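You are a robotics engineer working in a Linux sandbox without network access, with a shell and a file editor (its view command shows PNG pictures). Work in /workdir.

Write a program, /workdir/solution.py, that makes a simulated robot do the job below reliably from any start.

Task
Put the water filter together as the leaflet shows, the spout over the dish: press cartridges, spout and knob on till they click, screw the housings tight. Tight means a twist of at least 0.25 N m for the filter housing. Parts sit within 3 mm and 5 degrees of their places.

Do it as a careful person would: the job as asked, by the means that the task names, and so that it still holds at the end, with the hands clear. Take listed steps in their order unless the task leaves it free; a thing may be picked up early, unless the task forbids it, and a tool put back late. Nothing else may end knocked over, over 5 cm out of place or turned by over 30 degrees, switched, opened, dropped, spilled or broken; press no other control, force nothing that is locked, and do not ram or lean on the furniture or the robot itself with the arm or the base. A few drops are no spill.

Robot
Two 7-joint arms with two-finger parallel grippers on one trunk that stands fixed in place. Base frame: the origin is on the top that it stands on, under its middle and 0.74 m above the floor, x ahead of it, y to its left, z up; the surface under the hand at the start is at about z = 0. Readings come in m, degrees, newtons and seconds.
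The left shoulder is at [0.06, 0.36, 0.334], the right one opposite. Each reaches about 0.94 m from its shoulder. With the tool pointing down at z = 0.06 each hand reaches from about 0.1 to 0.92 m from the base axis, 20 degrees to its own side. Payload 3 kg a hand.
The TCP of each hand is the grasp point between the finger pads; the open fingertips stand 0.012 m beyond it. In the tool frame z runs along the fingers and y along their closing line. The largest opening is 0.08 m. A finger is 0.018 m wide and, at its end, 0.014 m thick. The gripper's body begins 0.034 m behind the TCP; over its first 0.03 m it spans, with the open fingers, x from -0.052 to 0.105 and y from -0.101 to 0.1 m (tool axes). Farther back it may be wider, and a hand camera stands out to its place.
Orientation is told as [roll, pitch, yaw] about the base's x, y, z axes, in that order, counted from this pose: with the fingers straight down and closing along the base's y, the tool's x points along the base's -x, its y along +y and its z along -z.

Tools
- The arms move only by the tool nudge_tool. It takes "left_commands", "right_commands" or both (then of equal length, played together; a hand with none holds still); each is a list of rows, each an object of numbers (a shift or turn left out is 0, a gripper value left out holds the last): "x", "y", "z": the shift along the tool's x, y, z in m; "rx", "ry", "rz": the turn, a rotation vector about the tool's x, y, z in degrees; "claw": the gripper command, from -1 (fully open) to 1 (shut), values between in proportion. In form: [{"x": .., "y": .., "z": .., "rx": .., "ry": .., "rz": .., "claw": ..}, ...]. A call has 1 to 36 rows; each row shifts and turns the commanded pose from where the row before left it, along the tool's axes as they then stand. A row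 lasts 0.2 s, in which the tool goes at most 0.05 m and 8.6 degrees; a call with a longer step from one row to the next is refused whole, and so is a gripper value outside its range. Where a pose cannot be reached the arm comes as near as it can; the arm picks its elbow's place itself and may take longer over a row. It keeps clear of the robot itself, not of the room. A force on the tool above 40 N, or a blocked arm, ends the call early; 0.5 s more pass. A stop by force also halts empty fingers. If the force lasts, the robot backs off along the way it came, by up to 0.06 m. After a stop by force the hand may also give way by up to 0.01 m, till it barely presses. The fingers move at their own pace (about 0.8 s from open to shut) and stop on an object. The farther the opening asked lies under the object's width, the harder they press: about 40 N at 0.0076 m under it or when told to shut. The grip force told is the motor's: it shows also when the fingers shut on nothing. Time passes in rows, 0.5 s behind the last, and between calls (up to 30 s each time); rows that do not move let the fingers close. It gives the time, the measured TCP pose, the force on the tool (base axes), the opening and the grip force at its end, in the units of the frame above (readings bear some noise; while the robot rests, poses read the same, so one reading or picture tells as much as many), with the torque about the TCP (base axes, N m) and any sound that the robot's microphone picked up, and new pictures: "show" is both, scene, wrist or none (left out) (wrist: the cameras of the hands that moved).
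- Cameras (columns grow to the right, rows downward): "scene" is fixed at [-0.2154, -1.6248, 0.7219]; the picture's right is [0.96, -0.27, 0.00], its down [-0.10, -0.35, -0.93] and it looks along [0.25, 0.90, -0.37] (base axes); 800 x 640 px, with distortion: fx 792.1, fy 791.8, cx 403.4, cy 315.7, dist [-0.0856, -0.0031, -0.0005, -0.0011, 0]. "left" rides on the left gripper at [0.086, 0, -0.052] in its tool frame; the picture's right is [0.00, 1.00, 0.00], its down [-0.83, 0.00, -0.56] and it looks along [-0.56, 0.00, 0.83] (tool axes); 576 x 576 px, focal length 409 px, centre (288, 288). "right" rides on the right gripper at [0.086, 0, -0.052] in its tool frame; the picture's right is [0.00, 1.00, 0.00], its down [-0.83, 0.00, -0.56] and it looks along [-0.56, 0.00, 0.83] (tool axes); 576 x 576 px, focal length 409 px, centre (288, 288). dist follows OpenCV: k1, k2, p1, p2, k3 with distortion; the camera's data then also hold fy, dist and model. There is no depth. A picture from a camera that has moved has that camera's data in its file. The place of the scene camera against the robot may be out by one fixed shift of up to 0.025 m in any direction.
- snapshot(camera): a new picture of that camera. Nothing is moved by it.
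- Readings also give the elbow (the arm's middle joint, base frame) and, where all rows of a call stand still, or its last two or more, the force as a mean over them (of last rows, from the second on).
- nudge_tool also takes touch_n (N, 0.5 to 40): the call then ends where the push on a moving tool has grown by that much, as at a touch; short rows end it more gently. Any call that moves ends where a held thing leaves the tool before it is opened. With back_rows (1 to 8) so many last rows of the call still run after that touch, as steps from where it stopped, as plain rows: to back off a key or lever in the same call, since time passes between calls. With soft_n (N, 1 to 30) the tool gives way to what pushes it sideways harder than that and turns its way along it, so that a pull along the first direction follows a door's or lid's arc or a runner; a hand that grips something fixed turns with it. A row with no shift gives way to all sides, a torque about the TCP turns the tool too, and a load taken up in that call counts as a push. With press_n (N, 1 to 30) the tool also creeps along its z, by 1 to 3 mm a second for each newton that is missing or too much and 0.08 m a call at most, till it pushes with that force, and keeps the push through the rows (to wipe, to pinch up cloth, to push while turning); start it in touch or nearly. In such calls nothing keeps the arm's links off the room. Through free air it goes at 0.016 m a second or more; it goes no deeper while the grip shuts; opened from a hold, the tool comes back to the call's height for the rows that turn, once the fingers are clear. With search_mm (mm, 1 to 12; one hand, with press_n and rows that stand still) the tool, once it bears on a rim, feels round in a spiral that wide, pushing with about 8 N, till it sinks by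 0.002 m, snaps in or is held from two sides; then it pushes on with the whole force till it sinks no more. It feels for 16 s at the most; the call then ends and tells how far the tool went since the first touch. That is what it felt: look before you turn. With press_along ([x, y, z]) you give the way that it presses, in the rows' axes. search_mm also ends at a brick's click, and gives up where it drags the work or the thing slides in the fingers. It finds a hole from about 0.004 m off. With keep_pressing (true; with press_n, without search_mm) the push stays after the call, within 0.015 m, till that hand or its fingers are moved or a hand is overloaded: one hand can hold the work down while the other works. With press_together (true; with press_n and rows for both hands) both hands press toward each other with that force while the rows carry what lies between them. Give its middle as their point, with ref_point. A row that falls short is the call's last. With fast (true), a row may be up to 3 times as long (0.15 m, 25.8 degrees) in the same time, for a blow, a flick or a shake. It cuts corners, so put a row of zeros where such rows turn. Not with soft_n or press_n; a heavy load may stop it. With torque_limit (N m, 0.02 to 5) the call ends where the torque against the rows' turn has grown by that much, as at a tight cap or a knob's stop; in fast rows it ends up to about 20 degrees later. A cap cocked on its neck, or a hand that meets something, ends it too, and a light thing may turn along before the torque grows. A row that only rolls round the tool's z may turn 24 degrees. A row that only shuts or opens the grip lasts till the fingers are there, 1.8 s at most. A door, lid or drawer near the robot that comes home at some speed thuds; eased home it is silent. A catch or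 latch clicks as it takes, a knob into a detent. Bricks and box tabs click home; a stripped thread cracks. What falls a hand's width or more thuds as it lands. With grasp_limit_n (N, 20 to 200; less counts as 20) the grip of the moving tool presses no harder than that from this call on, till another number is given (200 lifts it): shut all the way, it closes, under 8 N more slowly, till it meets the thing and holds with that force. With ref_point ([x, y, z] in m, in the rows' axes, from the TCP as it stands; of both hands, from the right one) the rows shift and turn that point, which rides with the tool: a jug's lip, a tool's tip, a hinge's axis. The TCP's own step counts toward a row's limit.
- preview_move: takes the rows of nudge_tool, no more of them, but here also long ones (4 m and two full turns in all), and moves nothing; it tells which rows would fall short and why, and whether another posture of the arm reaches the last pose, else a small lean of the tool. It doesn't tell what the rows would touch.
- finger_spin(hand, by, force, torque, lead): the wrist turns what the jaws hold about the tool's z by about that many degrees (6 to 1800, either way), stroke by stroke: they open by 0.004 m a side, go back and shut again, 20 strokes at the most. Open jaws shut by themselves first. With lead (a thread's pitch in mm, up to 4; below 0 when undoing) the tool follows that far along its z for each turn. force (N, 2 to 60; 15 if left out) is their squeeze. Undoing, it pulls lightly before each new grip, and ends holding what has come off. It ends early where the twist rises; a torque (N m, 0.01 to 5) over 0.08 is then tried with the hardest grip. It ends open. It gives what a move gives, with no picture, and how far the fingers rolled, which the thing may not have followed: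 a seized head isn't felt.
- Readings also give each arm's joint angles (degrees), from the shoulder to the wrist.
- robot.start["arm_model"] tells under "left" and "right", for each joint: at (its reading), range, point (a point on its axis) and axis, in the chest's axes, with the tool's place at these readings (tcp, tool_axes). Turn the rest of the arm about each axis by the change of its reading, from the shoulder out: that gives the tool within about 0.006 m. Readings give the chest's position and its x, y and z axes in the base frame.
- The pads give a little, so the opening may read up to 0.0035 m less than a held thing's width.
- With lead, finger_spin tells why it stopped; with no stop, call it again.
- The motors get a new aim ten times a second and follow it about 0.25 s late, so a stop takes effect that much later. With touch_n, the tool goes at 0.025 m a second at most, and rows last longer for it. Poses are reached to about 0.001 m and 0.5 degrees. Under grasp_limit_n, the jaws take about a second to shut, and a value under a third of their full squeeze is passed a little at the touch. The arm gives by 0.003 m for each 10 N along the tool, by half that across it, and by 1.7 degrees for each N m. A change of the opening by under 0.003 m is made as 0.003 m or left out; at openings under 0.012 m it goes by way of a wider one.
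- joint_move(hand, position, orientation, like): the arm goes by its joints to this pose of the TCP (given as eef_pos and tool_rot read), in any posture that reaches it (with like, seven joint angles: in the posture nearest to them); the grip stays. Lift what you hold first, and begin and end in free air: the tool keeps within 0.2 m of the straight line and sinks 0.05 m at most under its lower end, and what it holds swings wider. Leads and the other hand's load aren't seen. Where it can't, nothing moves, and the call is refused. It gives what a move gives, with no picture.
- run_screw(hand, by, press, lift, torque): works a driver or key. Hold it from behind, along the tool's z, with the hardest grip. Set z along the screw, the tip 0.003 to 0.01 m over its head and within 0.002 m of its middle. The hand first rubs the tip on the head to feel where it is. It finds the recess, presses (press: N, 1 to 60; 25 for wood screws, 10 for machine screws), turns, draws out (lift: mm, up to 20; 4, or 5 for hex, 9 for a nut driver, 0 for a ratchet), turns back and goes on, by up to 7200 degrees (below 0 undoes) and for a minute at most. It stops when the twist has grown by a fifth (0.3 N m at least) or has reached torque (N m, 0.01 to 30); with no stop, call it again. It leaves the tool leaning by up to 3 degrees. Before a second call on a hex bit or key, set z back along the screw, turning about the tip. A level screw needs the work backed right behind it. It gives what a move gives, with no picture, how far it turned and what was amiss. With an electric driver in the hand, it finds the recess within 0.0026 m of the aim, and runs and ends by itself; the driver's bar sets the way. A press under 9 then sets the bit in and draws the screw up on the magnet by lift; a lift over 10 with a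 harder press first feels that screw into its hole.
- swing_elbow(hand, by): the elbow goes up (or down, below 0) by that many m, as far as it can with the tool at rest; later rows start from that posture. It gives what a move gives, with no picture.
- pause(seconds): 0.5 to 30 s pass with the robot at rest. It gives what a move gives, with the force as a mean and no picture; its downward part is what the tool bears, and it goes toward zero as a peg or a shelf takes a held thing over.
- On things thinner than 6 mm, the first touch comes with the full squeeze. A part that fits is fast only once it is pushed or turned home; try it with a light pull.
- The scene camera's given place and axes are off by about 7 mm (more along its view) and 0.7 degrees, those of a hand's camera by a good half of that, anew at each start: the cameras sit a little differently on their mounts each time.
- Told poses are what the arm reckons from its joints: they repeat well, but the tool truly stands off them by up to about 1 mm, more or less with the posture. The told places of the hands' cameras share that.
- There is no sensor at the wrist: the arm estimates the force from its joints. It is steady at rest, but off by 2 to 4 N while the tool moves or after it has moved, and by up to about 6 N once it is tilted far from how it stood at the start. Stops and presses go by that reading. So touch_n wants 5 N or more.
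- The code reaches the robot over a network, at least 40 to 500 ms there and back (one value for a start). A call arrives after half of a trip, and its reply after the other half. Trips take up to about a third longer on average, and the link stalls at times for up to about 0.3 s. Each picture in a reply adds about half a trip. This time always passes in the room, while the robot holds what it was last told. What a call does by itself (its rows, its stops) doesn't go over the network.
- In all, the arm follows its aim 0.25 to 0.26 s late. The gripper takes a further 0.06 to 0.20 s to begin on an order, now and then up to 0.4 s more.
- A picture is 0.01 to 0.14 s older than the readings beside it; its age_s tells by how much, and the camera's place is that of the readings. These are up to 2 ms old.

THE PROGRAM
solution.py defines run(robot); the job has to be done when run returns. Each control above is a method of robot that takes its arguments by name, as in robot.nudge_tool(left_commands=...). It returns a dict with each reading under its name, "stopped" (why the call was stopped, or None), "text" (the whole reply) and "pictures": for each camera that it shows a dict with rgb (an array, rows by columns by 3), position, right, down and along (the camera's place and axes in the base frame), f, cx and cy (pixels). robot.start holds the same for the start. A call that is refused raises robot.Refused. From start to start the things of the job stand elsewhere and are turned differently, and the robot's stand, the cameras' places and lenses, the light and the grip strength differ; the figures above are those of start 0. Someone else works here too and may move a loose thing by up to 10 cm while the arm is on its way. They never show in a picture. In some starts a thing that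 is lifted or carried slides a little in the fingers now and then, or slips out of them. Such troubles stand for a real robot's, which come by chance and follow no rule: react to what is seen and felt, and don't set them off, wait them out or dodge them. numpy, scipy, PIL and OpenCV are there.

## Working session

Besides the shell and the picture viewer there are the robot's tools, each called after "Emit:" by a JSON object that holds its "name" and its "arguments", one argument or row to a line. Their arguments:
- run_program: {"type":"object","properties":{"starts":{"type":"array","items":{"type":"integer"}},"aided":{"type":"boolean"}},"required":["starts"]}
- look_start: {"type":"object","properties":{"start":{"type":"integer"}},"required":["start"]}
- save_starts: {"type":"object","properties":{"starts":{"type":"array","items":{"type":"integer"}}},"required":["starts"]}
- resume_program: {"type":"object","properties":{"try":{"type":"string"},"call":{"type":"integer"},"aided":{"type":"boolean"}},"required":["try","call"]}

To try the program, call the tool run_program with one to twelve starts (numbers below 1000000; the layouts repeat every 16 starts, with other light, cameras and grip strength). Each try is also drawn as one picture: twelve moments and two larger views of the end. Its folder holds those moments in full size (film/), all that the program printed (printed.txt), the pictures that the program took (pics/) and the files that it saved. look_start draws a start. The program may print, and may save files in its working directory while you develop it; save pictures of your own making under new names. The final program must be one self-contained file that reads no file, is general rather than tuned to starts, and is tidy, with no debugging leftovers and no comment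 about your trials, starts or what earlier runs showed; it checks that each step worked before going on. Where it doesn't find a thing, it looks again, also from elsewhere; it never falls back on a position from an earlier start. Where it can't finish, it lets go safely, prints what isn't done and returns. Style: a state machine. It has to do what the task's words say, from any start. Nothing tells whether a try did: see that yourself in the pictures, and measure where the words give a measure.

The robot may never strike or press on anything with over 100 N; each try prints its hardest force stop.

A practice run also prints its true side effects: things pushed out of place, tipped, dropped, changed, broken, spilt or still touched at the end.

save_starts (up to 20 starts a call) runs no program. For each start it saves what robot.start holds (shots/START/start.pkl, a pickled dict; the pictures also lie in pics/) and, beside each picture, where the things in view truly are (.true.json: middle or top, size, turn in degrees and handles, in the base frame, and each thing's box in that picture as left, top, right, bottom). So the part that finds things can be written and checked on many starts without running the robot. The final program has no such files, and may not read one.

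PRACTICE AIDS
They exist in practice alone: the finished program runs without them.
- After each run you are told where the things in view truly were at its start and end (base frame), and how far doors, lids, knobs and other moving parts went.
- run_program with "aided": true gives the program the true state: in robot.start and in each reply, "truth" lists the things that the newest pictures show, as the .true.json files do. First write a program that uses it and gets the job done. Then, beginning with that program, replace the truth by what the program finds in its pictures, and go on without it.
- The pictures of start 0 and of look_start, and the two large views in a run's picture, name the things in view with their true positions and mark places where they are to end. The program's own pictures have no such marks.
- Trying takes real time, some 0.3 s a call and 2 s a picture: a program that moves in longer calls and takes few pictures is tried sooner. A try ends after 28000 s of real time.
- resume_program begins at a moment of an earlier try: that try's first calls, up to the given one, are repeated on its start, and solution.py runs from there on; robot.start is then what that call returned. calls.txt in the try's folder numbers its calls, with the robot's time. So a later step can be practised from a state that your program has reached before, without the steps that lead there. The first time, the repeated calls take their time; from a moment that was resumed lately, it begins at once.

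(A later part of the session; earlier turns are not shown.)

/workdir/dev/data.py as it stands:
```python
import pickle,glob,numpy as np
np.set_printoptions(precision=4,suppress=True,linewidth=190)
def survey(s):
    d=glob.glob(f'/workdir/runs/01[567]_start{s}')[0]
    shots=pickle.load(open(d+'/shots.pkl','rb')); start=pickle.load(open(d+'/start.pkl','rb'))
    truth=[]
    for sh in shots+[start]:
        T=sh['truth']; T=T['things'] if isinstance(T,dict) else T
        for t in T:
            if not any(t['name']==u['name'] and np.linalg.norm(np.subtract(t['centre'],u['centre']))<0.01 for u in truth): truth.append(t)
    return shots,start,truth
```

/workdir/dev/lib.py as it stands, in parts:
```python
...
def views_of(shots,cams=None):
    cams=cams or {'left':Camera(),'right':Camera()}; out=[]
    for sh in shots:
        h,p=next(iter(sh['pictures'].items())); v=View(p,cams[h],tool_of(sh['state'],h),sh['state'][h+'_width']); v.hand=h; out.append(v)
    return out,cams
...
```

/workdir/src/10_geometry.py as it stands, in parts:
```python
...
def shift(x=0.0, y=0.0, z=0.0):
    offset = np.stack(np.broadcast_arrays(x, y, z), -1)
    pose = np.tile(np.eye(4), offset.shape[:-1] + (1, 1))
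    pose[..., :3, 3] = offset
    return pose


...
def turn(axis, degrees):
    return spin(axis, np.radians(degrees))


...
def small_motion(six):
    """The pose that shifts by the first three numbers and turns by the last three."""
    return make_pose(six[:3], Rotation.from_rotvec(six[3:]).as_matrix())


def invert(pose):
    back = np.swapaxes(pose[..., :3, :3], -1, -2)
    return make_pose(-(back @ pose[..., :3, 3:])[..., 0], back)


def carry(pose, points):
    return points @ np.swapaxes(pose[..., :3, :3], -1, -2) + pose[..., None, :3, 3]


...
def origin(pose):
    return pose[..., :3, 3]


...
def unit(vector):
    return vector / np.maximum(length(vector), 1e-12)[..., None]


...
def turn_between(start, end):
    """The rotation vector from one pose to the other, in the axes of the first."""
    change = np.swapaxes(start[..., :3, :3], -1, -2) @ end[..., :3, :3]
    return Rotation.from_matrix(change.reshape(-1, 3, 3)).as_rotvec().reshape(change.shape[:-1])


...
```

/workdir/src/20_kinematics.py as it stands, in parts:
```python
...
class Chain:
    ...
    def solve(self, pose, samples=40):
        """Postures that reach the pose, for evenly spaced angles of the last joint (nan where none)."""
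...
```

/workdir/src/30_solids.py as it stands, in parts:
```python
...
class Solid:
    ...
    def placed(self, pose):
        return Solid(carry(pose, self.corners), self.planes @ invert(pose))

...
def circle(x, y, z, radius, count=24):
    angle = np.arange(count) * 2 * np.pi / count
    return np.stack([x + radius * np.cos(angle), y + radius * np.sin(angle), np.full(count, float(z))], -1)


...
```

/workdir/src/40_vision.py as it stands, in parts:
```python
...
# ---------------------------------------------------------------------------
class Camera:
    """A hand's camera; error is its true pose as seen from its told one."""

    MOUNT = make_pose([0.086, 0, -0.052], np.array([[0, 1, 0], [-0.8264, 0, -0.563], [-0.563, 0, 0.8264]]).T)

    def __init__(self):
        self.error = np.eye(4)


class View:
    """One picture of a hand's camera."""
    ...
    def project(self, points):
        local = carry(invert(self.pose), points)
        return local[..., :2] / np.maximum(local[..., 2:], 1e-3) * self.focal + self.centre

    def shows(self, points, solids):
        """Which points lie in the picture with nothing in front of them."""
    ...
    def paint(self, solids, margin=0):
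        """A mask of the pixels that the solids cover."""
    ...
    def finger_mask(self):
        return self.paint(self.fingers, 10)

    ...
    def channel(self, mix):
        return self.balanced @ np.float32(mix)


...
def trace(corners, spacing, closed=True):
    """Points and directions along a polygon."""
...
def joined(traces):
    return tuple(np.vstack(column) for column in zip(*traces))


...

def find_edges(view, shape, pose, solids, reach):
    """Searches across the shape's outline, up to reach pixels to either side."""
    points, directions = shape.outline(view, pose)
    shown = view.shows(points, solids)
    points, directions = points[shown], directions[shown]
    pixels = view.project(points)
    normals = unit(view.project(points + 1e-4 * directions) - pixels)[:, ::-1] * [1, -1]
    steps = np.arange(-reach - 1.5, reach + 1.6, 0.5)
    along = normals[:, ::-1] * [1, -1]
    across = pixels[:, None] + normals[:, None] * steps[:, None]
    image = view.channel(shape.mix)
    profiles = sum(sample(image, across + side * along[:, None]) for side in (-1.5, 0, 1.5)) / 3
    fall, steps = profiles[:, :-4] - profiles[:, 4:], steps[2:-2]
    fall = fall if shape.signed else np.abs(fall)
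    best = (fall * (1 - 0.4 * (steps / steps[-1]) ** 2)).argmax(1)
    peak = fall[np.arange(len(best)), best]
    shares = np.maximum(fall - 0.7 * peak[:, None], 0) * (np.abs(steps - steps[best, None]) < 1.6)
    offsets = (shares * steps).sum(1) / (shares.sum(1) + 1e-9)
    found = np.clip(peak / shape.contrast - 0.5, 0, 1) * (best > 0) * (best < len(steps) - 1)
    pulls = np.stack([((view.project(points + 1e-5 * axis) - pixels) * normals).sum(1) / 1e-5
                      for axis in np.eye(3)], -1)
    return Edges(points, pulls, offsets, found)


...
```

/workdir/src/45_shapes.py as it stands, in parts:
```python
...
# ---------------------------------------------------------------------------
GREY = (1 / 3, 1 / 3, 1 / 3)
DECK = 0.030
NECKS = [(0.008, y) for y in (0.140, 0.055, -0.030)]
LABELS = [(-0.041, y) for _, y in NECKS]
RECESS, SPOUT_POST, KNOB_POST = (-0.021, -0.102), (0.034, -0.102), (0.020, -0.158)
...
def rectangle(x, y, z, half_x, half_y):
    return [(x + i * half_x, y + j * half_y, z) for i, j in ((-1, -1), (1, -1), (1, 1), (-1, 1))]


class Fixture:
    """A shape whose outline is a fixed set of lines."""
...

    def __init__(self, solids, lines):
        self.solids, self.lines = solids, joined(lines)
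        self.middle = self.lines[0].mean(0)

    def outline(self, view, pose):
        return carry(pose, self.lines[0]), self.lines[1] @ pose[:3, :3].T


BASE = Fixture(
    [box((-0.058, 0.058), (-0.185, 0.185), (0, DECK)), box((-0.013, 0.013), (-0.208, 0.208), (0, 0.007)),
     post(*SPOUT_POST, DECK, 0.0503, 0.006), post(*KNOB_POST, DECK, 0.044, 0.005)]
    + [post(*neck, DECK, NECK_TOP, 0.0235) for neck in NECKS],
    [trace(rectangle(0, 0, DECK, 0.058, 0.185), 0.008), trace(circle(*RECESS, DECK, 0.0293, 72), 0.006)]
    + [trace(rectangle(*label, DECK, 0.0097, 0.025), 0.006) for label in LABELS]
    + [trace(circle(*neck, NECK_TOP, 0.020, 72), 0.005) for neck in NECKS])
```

View /workdir/v/a.png

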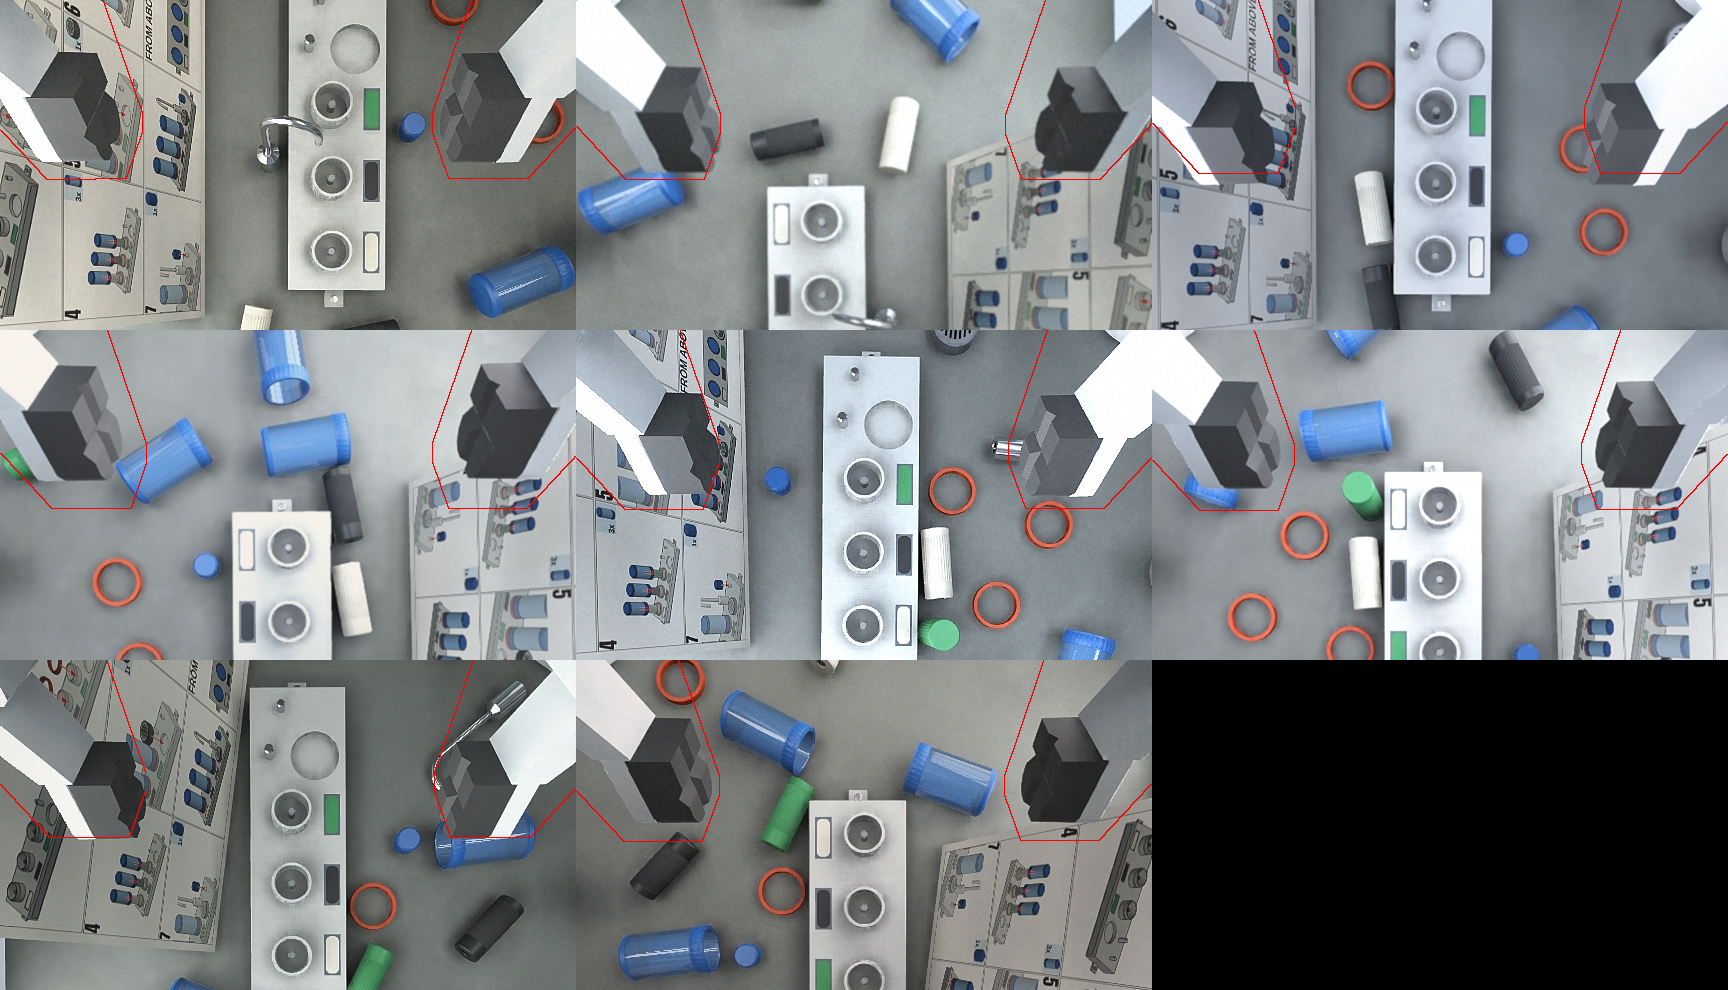

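```bash
cd /workdir; python3 - <<'EOF'
import re
p='src/40_vision.py'; s=open(p).read()
s=s.replace('''        self.error = np.eye(4)

''','''        self.error = np.eye(4)
        self.calibrated = False

''',1)
s=s.replace('return self.paint(self.fingers, 10)','return self.paint(self.fingers, 15 if self.camera.calibrated else 35)')
s=s.replace('''def find_edges(view, shape, pose, solids, reach):
    """Searches across the shape's outline, up to reach pixels to either side."""
    points, directions = shape.outline(view, pose)
    shown = view.shows(points, solids)
    points, directions = points[shown], directions[shown]
    pixels = view.project(points)
    normals = unit(view.project(points + 1e-4 * directions) - pixels)[:, ::-1] * [1, -1]
''','''def visible_outline(view, shape, pose, solids):
    """The outline's points in view, their pixels and their outward directions in the picture."""
    points, directions = shape.outline(view, pose)
    shown = view.shows(points, solids)
    points, directions = points[shown], directions[shown]
    pixels = view.project(points)
    return points, pixels, unit(view.project(points + 1e-4 * directions) - pixels)[:, ::-1] * [1, -1]


def best_slip(view, shape, pose, reach):
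    """The shift of the picture that lays the most edges on the shape's outline."""
    _, pixels, normals = visible_outline(view, shape, pose, [])
    smooth = cv2.GaussianBlur(view.channel(GREY), (0, 0), 1.0)
    slopes = np.pad(np.stack(np.gradient(smooth)[::-1], -1), [(reach, reach), (reach, reach), (0, 0)])
    votes = np.zeros((2 * reach + 1,) * 2)
    for (column, row), normal in zip(np.round(pixels).astype(int), normals):
        votes += np.minimum(np.abs(slopes[row:row + len(votes), column:column + len(votes)] @ normal), 12)
    return np.array(np.unravel_index(votes.argmax(), votes.shape))[::-1] - reach


def find_edges(view, shape, pose, solids, reach, slip=(0, 0)):
    """Searches across the shape's outline, up to reach pixels to either side."""
    points, pixels, normals = visible_outline(view, shape, pose, solids)
''')
s=s.replace("across = pixels[:, None] + normals[:, None] * steps[:, None]","across = pixels[:, None] + slip + normals[:, None] * steps[:, None]")
s=s.replace("offsets = (shares * steps).sum(1) / (shares.sum(1) + 1e-9)","offsets = (shares * steps).sum(1) / (shares.sum(1) + 1e-9) + normals @ slip")
s=s.replace("class Camera:",'GREY = (1 / 3, 1 / 3, 1 / 3)\n\n\nclass Camera:',1)
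open(p,'w').write(s)
p='src/45_shapes.py'; s=open(p).read()
s=s.replace("GREY = (1 / 3, 1 / 3, 1 / 3)\n","")
open(p,'w').write(s)
EOF
cat > src/50_finding.py <<'EOF'
# ---------------------------------------------------------------------------
# Finding things.
# ---------------------------------------------------------------------------
def ramp(value, low, high):
    return np.clip((value - low) / (high - low), 0, 1)


def brightness(view, hidden):
    """How much brighter each pixel is than the table round it, as a logarithm."""
    grey = view.channel(GREY)
    table = np.where(hidden, np.median(grey[~hidden]) if not hidden.all() else 128, grey)
    small = cv2.resize(np.clip(table, 0, 255).astype(np.uint8), None, fx=0.125, fy=0.125, interpolation=cv2.INTER_AREA)
    window = 2 * int(np.clip(0.012 * view.focal / origin(view.pose)[2], 8, 30)) + 1
    around = cv2.medianBlur(np.pad(small, window, "reflect"), window)[window:-window, window:-window]
    return np.log((grey + 8) / (cv2.resize(around.astype(np.float32), grey.shape[::-1]) + 8))


def cue_map(view, cue, hidden):
    """How much each pixel looks like a thing of the given look, from 0 to 1."""
    red, green, blue = np.moveaxis(view.balanced / (view.channel(GREY)[..., None] + 10), -1, 0)
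    tint = np.maximum(np.maximum(red, green), blue) - np.minimum(np.minimum(red, green), blue)
    if cue == "red":
        return ramp(red - np.maximum(green, blue), 0.3, 0.6)
    if cue == "green":
        return ramp(green - np.maximum(red, blue), 0.12, 0.3)
    if cue == "blue":
        return ramp(blue - red, 0.25, 0.45) * ramp(blue - green, 0.05, 0.15)
    if cue == "wood":
        return ramp(green - blue, 0.12, 0.25) * ramp(red - green, 0.6, 0.45) * ramp(red - green, 0, 0.1)
    plain = ramp(tint, 0.4, 0.25)
    if cue == "white":
        return ramp(brightness(view, hidden), 0.15, 0.35) * plain
    if cue == "black":
        return ramp(brightness(view, hidden), -0.2, -0.5) * plain
    grey, scale = np.log(view.channel(GREY) + 15), view.focal / origin(view.pose)[2]
    ripple = np.abs(grey - cv2.GaussianBlur(grey, (0, 0), 0.0025 * scale))
    return ramp(cv2.GaussianBlur(ripple, (0, 0), 0.0015 * scale), 0.025, 0.09) * plain


class Search:
    """Looks for shapes over a part of the table, leaving out the pixels of solids that are known."""

    def __init__(self, views, solids, low, high, cell=0.003):
        self.views, self.cell = views, cell
        self.xs, self.ys = (np.arange(a, b, cell, dtype=np.float32) for a, b in zip(low, high))
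        self.hidden = [(view.paint(solids, 3) | view.finger_mask) > 0 for view in views]
        self.cues, self.layers = {}, {}

    def cue(self, name):
        if name not in self.cues:
            self.cues[name] = [cue_map(view, name, hidden).astype(np.float32)
                               for view, hidden in zip(self.views, self.hidden)]
        return self.cues[name]

    def layer(self, name, height):
        """A map of the level plane at that height: how well the views agree that the look is there."""
        if (name, height) not in self.layers:
            total = 0
            plane = np.array([[0, self.cell, self.xs[0]], [self.cell, 0, self.ys[0]], [0, 0, height], [0, 0, 1]])
            for view, image, hidden in zip(self.views, self.cue(name), self.hidden):
                lens = np.array([[view.focal, 0, view.centre[0]], [0, view.focal, view.centre[1]], [0, 0, 1]])
                warp = lens @ invert(view.pose)[:3] @ plane
                pair = cv2.warpPerspective(np.dstack([image * ~hidden, ~hidden]), warp, (len(self.ys), len(self.xs)),
                                           flags=cv2.INTER_LINEAR | cv2.WARP_INVERSE_MAP)
                depth = warp[2, 0] * np.arange(len(self.ys)) + warp[2, 1] * np.arange(len(self.xs))[:, None] + warp[2, 2]
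                total = total + pair * (depth > 0.03)[..., None]
            self.layers[name, height] = np.pad(total[..., 0] / (total[..., 1] + 0.1), self.border)
        return self.layers[name, height]

    @property
    def border(self):
        return int(0.36 / self.cell)

    def guesses(self, shape, lie, headings, count):
        """The best places for the shape lying this way, as (score, pose)."""
        inside, outside = shape.probes(lie)
        weights = np.repeat(np.float32([1 / len(inside), -1 / len(outside)]), [len(inside), len(outside)])
        points = np.vstack([inside, outside])
        layers = [self.layer(shape.cue, round(z / 0.008) * 0.008) for z in points[:, 2]]
        best = np.full((len(self.xs), len(self.ys)), -1, np.float32)
        best_heading = np.zeros_like(best)
        for heading in headings:
            score = np.zeros_like(best)
            cells = np.round(carry(turn(2, heading), points)[:, :2] / self.cell).astype(int) + self.border
            for layer, (i, j), weight in zip(layers, cells, weights):
                score += weight * layer[i:i + len(self.xs), j:j + len(self.ys)]
            best_heading[score > best] = heading
            best = np.maximum(best, score)
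        found = []
        for _ in range(count):
            i, j = np.unravel_index(best.argmax(), best.shape)
            found.append((float(best[i, j]), shift(float(self.xs[i]), float(self.ys[j])) @ turn(2, best_heading[i, j]) @ lie))
            cv2.circle(best, (int(j), int(i)), int(0.025 / self.cell), -1, -1)
        return found


def calibrate(views, base, solids):
    """Fits the base's pose and the cameras' errors to the base's edges. Returns the pose and the share borne out."""
    cameras = list({view.camera: None for view in views})
    rough = not all(camera.calibrated for camera in cameras)
    freedom = np.array([0.1, 0.1, 1e-5, 1e-5, 1e-5, 0.3] + ([0.005] * 3 + [0.01] * 3) * len(cameras))
    motion, start = np.zeros(len(freedom)), base
    for k, camera in enumerate(cameras, 1):
        motion[6 * k:6 * k + 6] = [*origin(camera.error), *turn_between(np.eye(4), camera.error)]
    for reach in (40, 40, 12, 5, 3, 2, 2) if rough else (10, 6, 4, 3, 2, 2):
        matrix = np.diag(1 / freedom ** 2)
        pull, borne, total = -matrix @ motion, 0, 0
        blockers = solids + [solid.placed(base) for solid in BASE.solids]
        for view in views:
            slip = best_slip(view, BASE, base, reach) if reach > 10 else np.zeros(2)
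            edges = find_edges(view, BASE, base, blockers, 4 if reach > 10 else reach, slip)
            if len(edges.points) < (110 if reach > 10 else 40):
                continue
            k = cameras.index(view.camera) + 1
            rows = np.zeros((len(edges.points), len(motion)))
            rows[:, :6], rows[:, 6 * k:6 * k + 6] = edges.rows(base), -edges.rows(view.pose)
            weights = edges.weights(reach) / (4 if reach <= 10 else 100)
            matrix += rows.T @ (rows * weights[:, None])
            pull += rows.T @ (edges.offsets * weights)
            borne, total = borne + (edges.found * (np.abs(edges.offsets) < 1.2)).sum(), total + len(edges.points)
        motion += np.linalg.solve(matrix, pull)
        base = start @ small_motion(motion[:6])
        for k, camera in enumerate(cameras, 1):
            camera.error = small_motion(motion[6 * k:6 * k + 6])
    for camera in cameras:
        camera.calibrated = True
    return base, borne / max(total, 100)
EOF
python3 - <<'EOF'
p='/workdir/src/45_shapes.py'; s=open(p).read()
s=s.replace('''    def __init__(self, solids, lines):
        self.solids, self.lines = solids, joined(lines)
        self.middle = self.lines[0].mean(0)
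''','''    def __init__(self, cue, solids, lines, inside, outside):
        self.cue, self.solids, self.lines = cue, solids, joined(lines)
        self.inside, self.outside = np.array(inside), np.array(outside)
        self.middle = self.lines[0].mean(0)

    def probes(self, lie):
        return self.inside, self.outside
''')
s=s.replace("BASE = Fixture(\n","BASE = Fixture(\n    \"white\",\n")
s=s.replace("for neck in NECKS])\n","""for neck in NECKS],
    trace(rectangle(0, 0, DECK, 0.05, 0.177), 0.03)[0], trace(rectangle(0, 0, DECK, 0.07, 0.2), 0.03)[0])
""")
open(p,'w').write(s)
EOF
cat > /tmp/t.py <<'EOF'
exec(open('/workdir/dev/lib.py').read())
import time,pickle
out={}
for s in range(16,32):
    shots,start,truth=survey(s); vs,cams=views_of(shots); t=time.time()
    S=Search(vs,[],(0.1,-0.5),(0.75,0.5),0.004); g=S.guesses(BASE,np.eye(4),np.arange(-30,30.1,1.5),3); t1=time.time()
    B,ok=calibrate(vs,g[0][1],[])
    print(s,[round(a,2) for a,_ in g],g[0][1][:2,3],B[:2,3],round(np.degrees(np.arctan2(B[1,0],B[0,0])),2),round(ok,2),[np.r_[origin(c.error)*1000,np.degrees(turn_between(np.eye(4),c.error))].round(1).tolist() for c in cams.values()],round(t1-t,1),round(time.time()-t1,1))
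    out[s]=(B,{h:c.error for h,c in cams.items()})
pickle.dump(out,open('/tmp/cal.pkl','wb'))
EOF
python3 /tmp/t.py
```

```text
16 [0.83, 0.58, 0.54] [ 0.356 -0.124] [ 0.3608 -0.1211] 0.02 0.98 [[-1.8, 1.9, 0.8, 0.3, 0.0, -0.2], [3.0, 2.0, -0.1, -0.4, 0.0, 0.0]] 0.3 0.6
17 [0.86, 0.63, 0.6] [0.408 0.036] [0.4101 0.0303] -0.05 0.97 [[-1.9, 1.3, -4.2, -0.1, -0.1, -0.1], [-2.9, 0.6, 0.5, 0.1, -0.2, 0.1]] 0.3 0.5
18 [0.88, 0.64, 0.6] [0.408 0.036] [0.4092 0.0298] 0.02 0.96 [[-2.6, 3.2, 2.0, 0.1, -0.1, 0.2], [-1.4, -2.8, 6.0, -0.4, -0.6, -0.1]] 0.2 0.5
19 [0.9, 0.68, 0.61] [ 0.404 -0.076] [ 0.4093 -0.0691] 0.01 0.97 [[-0.1, -1.3, 4.7, -0.2, 0.2, 0.3], [0.1, 1.2, 7.1, 0.1, 0.0, -0.2]] 0.3 0.6
20 [0.84, 0.62, 0.6] [ 0.36  -0.016] [ 0.3605 -0.0196] -0.05 0.98 [[-0.7, -4.5, -2.8, 0.2, -0.2, 0.2], [-1.5, 1.1, 1.1, 0.2, -0.1, 0.2]] 0.2 0.5
21 [0.89, 0.64, 0.62] [0.404 0.132] [0.4108 0.1302] 0.11 0.94 [[-0.4, 2.9, 6.0, 0.0, 0.1, 0.1], [-1.8, 6.9, -5.9, 0.1, 0.3, -0.2]] 0.2 0.6
22 [0.89, 0.65, 0.61] [ 0.404 -0.068] [ 0.4102 -0.0698] 0.0 0.99 [[-0.2, 0.8, -3.3, 0.4, -0.1, 0.1], [2.5, -1.2, -2.3, -0.2, -0.1, 0.1]] 0.2 0.5
23 [0.85, 0.6, 0.57] [ 0.408 -0.064] [ 0.4109 -0.0686] 0.06 0.96 [[0.9, -0.9, -2.8, 0.1, -0.4, -0.2], [-0.7, 5.6, 2.6, -0.0, -0.5, -0.0]] 0.2 0.5
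24 [0.76, 0.51, 0.49] [ 0.408 -0.116] [ 0.4094 -0.1201] 0.0 0.98 [[-2.5, 5.0, -3.5, -0.2, -0.5, -0.1], [0.3, -0.0, 6.8, -0.0, 0.4, 0.0]] 0.3 0.5
25 [0.89, 0.65, 0.61] [ 0.404 -0.076] [ 0.41 -0.07] -0.05 0.97 [[-0.3, -3.0, 1.4, -0.2, 0.2, -0.1], [-0.1, 2.3, -3.8, 0.1, 0.1, -0.1]] 0.2 0.5
26 [0.83, 0.62, 0.56] [0.408 0.032] [0.4104 0.0305] 0.04 0.97 [[1.6, 3.7, -5.6, 0.0, 0.1, 0.3], [-2.5, -0.8, -6.7, 0.0, -0.4, 0.0]] 0.2 0.5
27 [0.82, 0.56, 0.53] [ 0.404 -0.072] [ 0.4104 -0.0697] -0.0 0.97 [[1.2, 0.3, -6.0, 0.2, -0.1, -0.4], [-0.2, -0.2, 0.5, 0.0, 0.0, -0.1]] 0.2 0.5
28 [0.86, 0.61, 0.57] [ 0.408 -0.068] [ 0.4099 -0.0698] -0.04 0.97 [[-1.2, -0.8, -3.1, 0.2, -0.2, 0.5], [5.6, 0.4, 2.8, -0.1, -0.0, 0.6]] 0.2 0.6
29 [0.89, 0.65, 0.6] [0.408 0.128] [0.41 0.13] -0.01 0.97 [[-2.8, 2.8, -3.8, 0.4, 0.2, 0.1], [-0.6, -4.0, 4.8, 0.2, -0.2, -0.2]] 0.3 0.5
30 [0.71, 0.51, 0.46] [ 0.404 -0.068] [ 0.41   -0.0695] 0.02 0.98 [[-0.7, 4.2, -9.3, 0.4, 0.3, -0.2], [0.9, -0.7, -0.9, -0.2, 0.2, -0.1]] 0.3 0.5
31 [0.85, 0.62, 0.58] [ 0.412 -0.068] [ 0.4097 -0.07  ] 0.04 0.98 [[-2.7, -0.5, 4.4, -0.1, 0.1, 0.1], [-3.7, -3.8, -2.6, 0.3, 0.3, 0.2]] 0.3 0.5
```

```bash
cd /workdir; ls; wc -l src/*.py dev/*.py
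```

```text
dev
pics
runs
shots
solution.py
src
start0
v
   11 src/00_head.py
   91 src/10_geometry.py
   87 src/20_kinematics.py
   78 src/30_solids.py
  171 src/40_vision.py
   39 src/45_shapes.py
  127 src/50_finding.py
  138 dev/base0.py
   11 dev/data.py
   37 dev/fitbase.py
   54 dev/kin0.py
   24 dev/lib.py
   39 dev/meas.py
   34 dev/mini.py
   16 dev/mont.py
   27 dev/survey0.py
  984 total
```

```bash
cd /workdir; cat src/00_head.py src/10_geometry.py src/20_kinematics.py src/30_solids.py
```

```text
"""Puts a three-stage water filter together with two arms."""
import itertools
import math
from dataclasses import dataclass, field
from functools import cached_property

import cv2
import numpy as np
from scipy.ndimage import map_coordinates
from scipy.spatial import ConvexHull
from scipy.spatial.transform import Rotation
# ---------------------------------------------------------------------------
# Poses: 4 x 4 matrices in the base frame; leading axes hold whole batches.
# ---------------------------------------------------------------------------
UP = np.array([0.0, 0.0, 1.0])
TOOL_DOWN = np.diag([-1.0, 1.0, -1.0, 1.0])


def shift(x=0.0, y=0.0, z=0.0):
    offset = np.stack(np.broadcast_arrays(x, y, z), -1)
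    pose = np.tile(np.eye(4), offset.shape[:-1] + (1, 1))
    pose[..., :3, 3] = offset
    return pose


def spin(axis, angle):
    """A turn about the x, y or z axis (0, 1, 2), in radians."""
    angle = np.asarray(angle, float)
    i, j = (axis + 1) % 3, (axis + 2) % 3
    pose = np.tile(np.eye(4), angle.shape + (1, 1))
    pose[..., i, i] = pose[..., j, j] = np.cos(angle)
    pose[..., j, i] = np.sin(angle)
    pose[..., i, j] = -np.sin(angle)
    return pose


def turn(axis, degrees):
    return spin(axis, np.radians(degrees))


def make_pose(place, rotation):
    pose = shift(*np.moveaxis(np.asarray(place, float), -1, 0))
    pose[..., :3, :3] = rotation
    return pose


def small_motion(six):
    """The pose that shifts by the first three numbers and turns by the last three."""
    return make_pose(six[:3], Rotation.from_rotvec(six[3:]).as_matrix())


def invert(pose):
    back = np.swapaxes(pose[..., :3, :3], -1, -2)
    return make_pose(-(back @ pose[..., :3, 3:])[..., 0], back)


def carry(pose, points):
    return points @ np.swapaxes(pose[..., :3, :3], -1, -2) + pose[..., None, :3, 3]


def moved(pose, offset):
    return shift(*np.moveaxis(np.asarray(offset, float), -1, 0)) @ pose


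def origin(pose):
    return pose[..., :3, 3]


def length(vector):
    return np.sqrt((vector * vector).sum(-1))


def unit(vector):
    return vector / np.maximum(length(vector), 1e-12)[..., None]


def wrap(angle):
    return (angle + np.pi) % (2 * np.pi) - np.pi


def turn_between(start, end):
    """The rotation vector from one pose to the other, in the axes of the first."""
    change = np.swapaxes(start[..., :3, :3], -1, -2) @ end[..., :3, :3]
    return Rotation.from_matrix(change.reshape(-1, 3, 3)).as_rotvec().reshape(change.shape[:-1])


def line(start, end, step=0.03, degrees=7.0):
    """Evenly spaced poses on the straight way, without the start."""
    rotation, offset = turn_between(start, end), origin(end) - origin(start)
    count = max(1, math.ceil(length(offset) / step), math.ceil(np.degrees(length(rotation)) / degrees))
    share = np.arange(1, count + 1)[:, None] / count
    return make_pose(origin(start) + share * offset,
                     start[:3, :3] @ Rotation.from_rotvec(share * rotation).as_matrix())


def polyline(corners, step=0.03):
    return np.concatenate([line(a, b, step) for a, b in zip(corners, corners[1:])])


def grid(*axes):
    """Every combination of the given values, as one flat array for each axis."""
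    return [a.ravel() for a in np.meshgrid(*axes, indexing="ij")]
# ---------------------------------------------------------------------------
# Kinematics of one arm.
# ---------------------------------------------------------------------------
class Chain:
    """Forward and inverse kinematics. Postures are seven joint angles in radians."""

    LINKS = [shift(a) @ turn(0, twist) @ shift(z=d) for a, d, twist in (
        (0, 0, 0), (0, 0, -90), (0, 0.316, 90), (0.0825, 0, 90), (-0.0825, 0.384, -90), (0, 0, 90), (0.088, 0, 90))]
    TOOL = shift(z=0.207) @ turn(2, 180)
    ZERO = np.radians([0, 0, 0, 0, 0, 180, 0])

    def __init__(self, model, chest):
        self.shoulder = np.array(model["point"][0]) + chest
        side = np.sign(model["axis"][0][2])
        self.sign = np.array([side, 1, side, -1, side, -1, side])
        ends = self.posture(np.array(model["range"]).T)
        self.low, self.high = ends.min(0), ends.max(0)

    def posture(self, readings):
        return np.radians(readings) * self.sign + self.ZERO

    def readings(self, posture):
        return np.degrees((posture - self.ZERO) * self.sign)

    def frames(self, posture):
        """The poses of the seven links and of the tool."""
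        joints = spin(2, posture)
        frames = [shift(*self.shoulder)]
        for i, link in enumerate(self.LINKS):
            frames.append(frames[-1] @ link @ joints[..., i, :, :])
        return np.stack(frames[1:] + [frames[-1] @ self.TOOL], -3)

    def tool(self, posture):
        return self.frames(posture)[..., -1, :, :]

    def slack(self, posture):
        """How far the joint that is nearest to its end stands from it, in degrees."""
        gap = np.minimum(posture - self.low, self.high - posture).min(-1)
        return np.degrees(np.nan_to_num(gap, nan=-1.0))

    def strain(self, posture):
        """Small for relaxed postures, infinite for those out of range."""
        share = (2 * posture - self.low - self.high) / (self.high - self.low)
        strain = (share ** 2 * [1, 0.3, 2, 0.2, 1, 0.2, 0.3]).sum(-1)
        strain += 50 * (np.maximum(np.abs(share) - 0.8, 0) ** 2).sum(-1)
        strain += 20 * np.maximum(posture[..., 3] + 0.9, 0) ** 2
        return np.where((self.slack(posture) > 3) & (posture[..., 3] < -0.6), strain, np.inf)

    def solve(self, pose, samples=40):
        """Postures that reach the pose, for evenly spaced angles of the last joint (nan where none)."""
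        last = np.linspace(self.low[6], self.high[6], samples + 2)[1:-1]
        wrist = (pose @ invert(self.TOOL))[..., None, :, :] @ spin(2, -last) @ invert(self.LINKS[6])
        reach = np.einsum("...ji,...j->...i", wrist[..., :3, :3], self.shoulder - origin(wrist))
        upper, fore = complex(-0.0825, -0.316), complex(-0.0825, 0.384)
        with np.errstate(invalid="ignore"):
            cosine = (abs(upper) ** 2 + abs(fore) ** 2 - length(reach) ** 2) / (2 * abs(upper * fore))
            elbow = wrap(np.angle(upper / fore) + np.arccos(cosine))
            span = upper * np.exp(-1j * elbow) - fore
            roll = np.arcsin(reach[..., 2] / span.real)
        postures = []
        for fifth in (roll, wrap(np.pi - roll)):
            sixth = np.arctan2(span.imag, span.real * np.cos(fifth)) - np.arctan2(reach[..., 1], reach[..., 0])
            lower = (self.LINKS[3] @ spin(2, elbow) @ self.LINKS[4] @ spin(2, fifth) @ self.LINKS[5] @ spin(2, sixth))
            ball = wrist[..., :3, :3] @ np.swapaxes(lower[..., :3, :3], -1, -2)
            for way in (1, -1):
                postures.append(np.stack(np.broadcast_arrays(
                    np.arctan2(way * ball[..., 1, 2], way * ball[..., 0, 2]),
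                    way * np.arccos(np.clip(ball[..., 2, 2], -1, 1)),
                    np.arctan2(way * ball[..., 2, 1], -way * ball[..., 2, 0]),
                    elbow, fifth, sixth % (2 * np.pi), last), -1))
        return np.concatenate(postures, -2)

    def follow(self, posture, poses):
        """The postures along a row of poses when the joints move as little as they can (nan where they fail)."""
        trail = []
        for goal in np.moveaxis(poses, -3, 0):
            for _ in range(2):
                frames = self.frames(posture)
                tool, axes = frames[..., -1, :, :], frames[..., :7, :3, 2]
                twist = np.cross(tool[..., :3, :3], goal[..., :3, :3], axis=-2).sum(-1) / 2
                error = np.concatenate([origin(goal) - origin(tool), twist], -1)
                levers = origin(tool)[..., None, :] - origin(frames)[..., :7, :]
                effect = np.concatenate([np.cross(axes, levers), axes], -1)
                square = np.swapaxes(effect, -1, -2) @ effect + 1e-5 * np.eye(6)
                posture = posture + np.clip((effect @ np.linalg.solve(square, error[..., None]))[..., 0], -0.4, 0.4)
            trail.append(np.where(length(error)[..., None] < 0.03, posture, np.nan))
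        return np.stack(trail, -2)
# ---------------------------------------------------------------------------
# Convex solids: what the hands keep clear of and what hides things in pictures.
# ---------------------------------------------------------------------------
class Solid:
    def __init__(self, corners, planes=None):
        self.corners = np.asarray(corners, float)
        if planes is None:
            planes = np.unique(ConvexHull(self.corners).equations.round(7), axis=0)
        self.planes = planes
        self.low, self.high = self.corners.min(0), self.corners.max(0)

    def placed(self, pose):
        return Solid(carry(pose, self.corners), self.planes @ invert(pose))

    def distance(self, points):
        """Never more than the true distance; below zero inside."""
        return (points @ self.planes[:, :3].T + self.planes[:, 3]).max(-1)

    def hides(self, eye, points, slack=0.003):
        rays = points - eye
        rate = rays @ self.planes[:, :3].T
        crossing = -(self.planes[:, :3] @ eye + self.planes[:, 3]) / np.where(np.abs(rate) < 1e-12, 1e-12, rate)
        enters = np.where(rate < 0, crossing, 0).max(1)
        leaves = np.where(rate >= 0, crossing, np.inf).min(1)
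        return (enters < leaves) & (enters < 1 - slack / length(rays))


def circle(x, y, z, radius, count=24):
    angle = np.arange(count) * 2 * np.pi / count
    return np.stack([x + radius * np.cos(angle), y + radius * np.sin(angle), np.full(count, float(z))], -1)


def box(xs, ys, zs):
    return Solid(list(itertools.product(xs, ys, zs)))


def post(x, y, bottom, top, radius, sides=16):
    return Solid(np.vstack([circle(x, y, z, radius, sides) for z in (bottom, top)]))


def rod(start, end, radius):
    along = unit(np.subtract(end, start))
    across = unit(np.cross(along, [0.1, 1.0, 0.0]))
    section = circle(0, 0, 0, radius, 8) @ np.array([across, np.cross(along, across), along])
    return Solid(np.vstack([section + start, section + end]))


def clearance(solids, balls, limit=0.03):
    """The gap between the solids and each ball (x, y, z, radius), as far as it is under the limit."""
    flat = balls.reshape(-1, 4)
    gaps = np.full(len(flat), limit)
    lows, highs = (flat[:, :3] - flat[:, 3:] - limit).T.copy(), (flat[:, :3] + flat[:, 3:] + limit).T.copy()
    least, most = np.nanmin(lows, 1, initial=np.inf), np.nanmax(highs, 1, initial=-np.inf)
    for solid in solids:
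        if (least > solid.high).any() or (most < solid.low).any():
            continue
        near = np.flatnonzero((lows[2] < solid.high[2]) & (lows[1] < solid.high[1]) & (highs[1] > solid.low[1]))
        near = near[(lows[0, near] < solid.high[0]) & (highs[0, near] > solid.low[0])]
        gaps[near] = np.minimum(gaps[near], solid.distance(flat[near, :3]) - flat[near, 3])
    return gaps.reshape(balls.shape[:-1])


def balls_at(xs, ys, zs, radius):
    return np.stack(grid(np.atleast_1d(xs), np.atleast_1d(ys), np.atleast_1d(zs), [radius]), -1)


def carry_balls(pose, balls):
    centres = carry(pose, balls[:, :3])
    return np.concatenate([centres, np.broadcast_to(balls[:, 3:], centres.shape[:-1] + (1,))], -1)


FINGER = np.array([(x, y, z) for x in (-0.009, 0.009)
                   for y, z in ((0, 0.012), (0.014, 0.012), (0.015, -0.004), (0.027, -0.034), (0, -0.034))])


def fingers(width):
    """Both fingers as solids in the tool frame."""
    return [Solid((FINGER + [0, width / 2, 0]) * [1, side, 1]) for side in (1, -1)]
```

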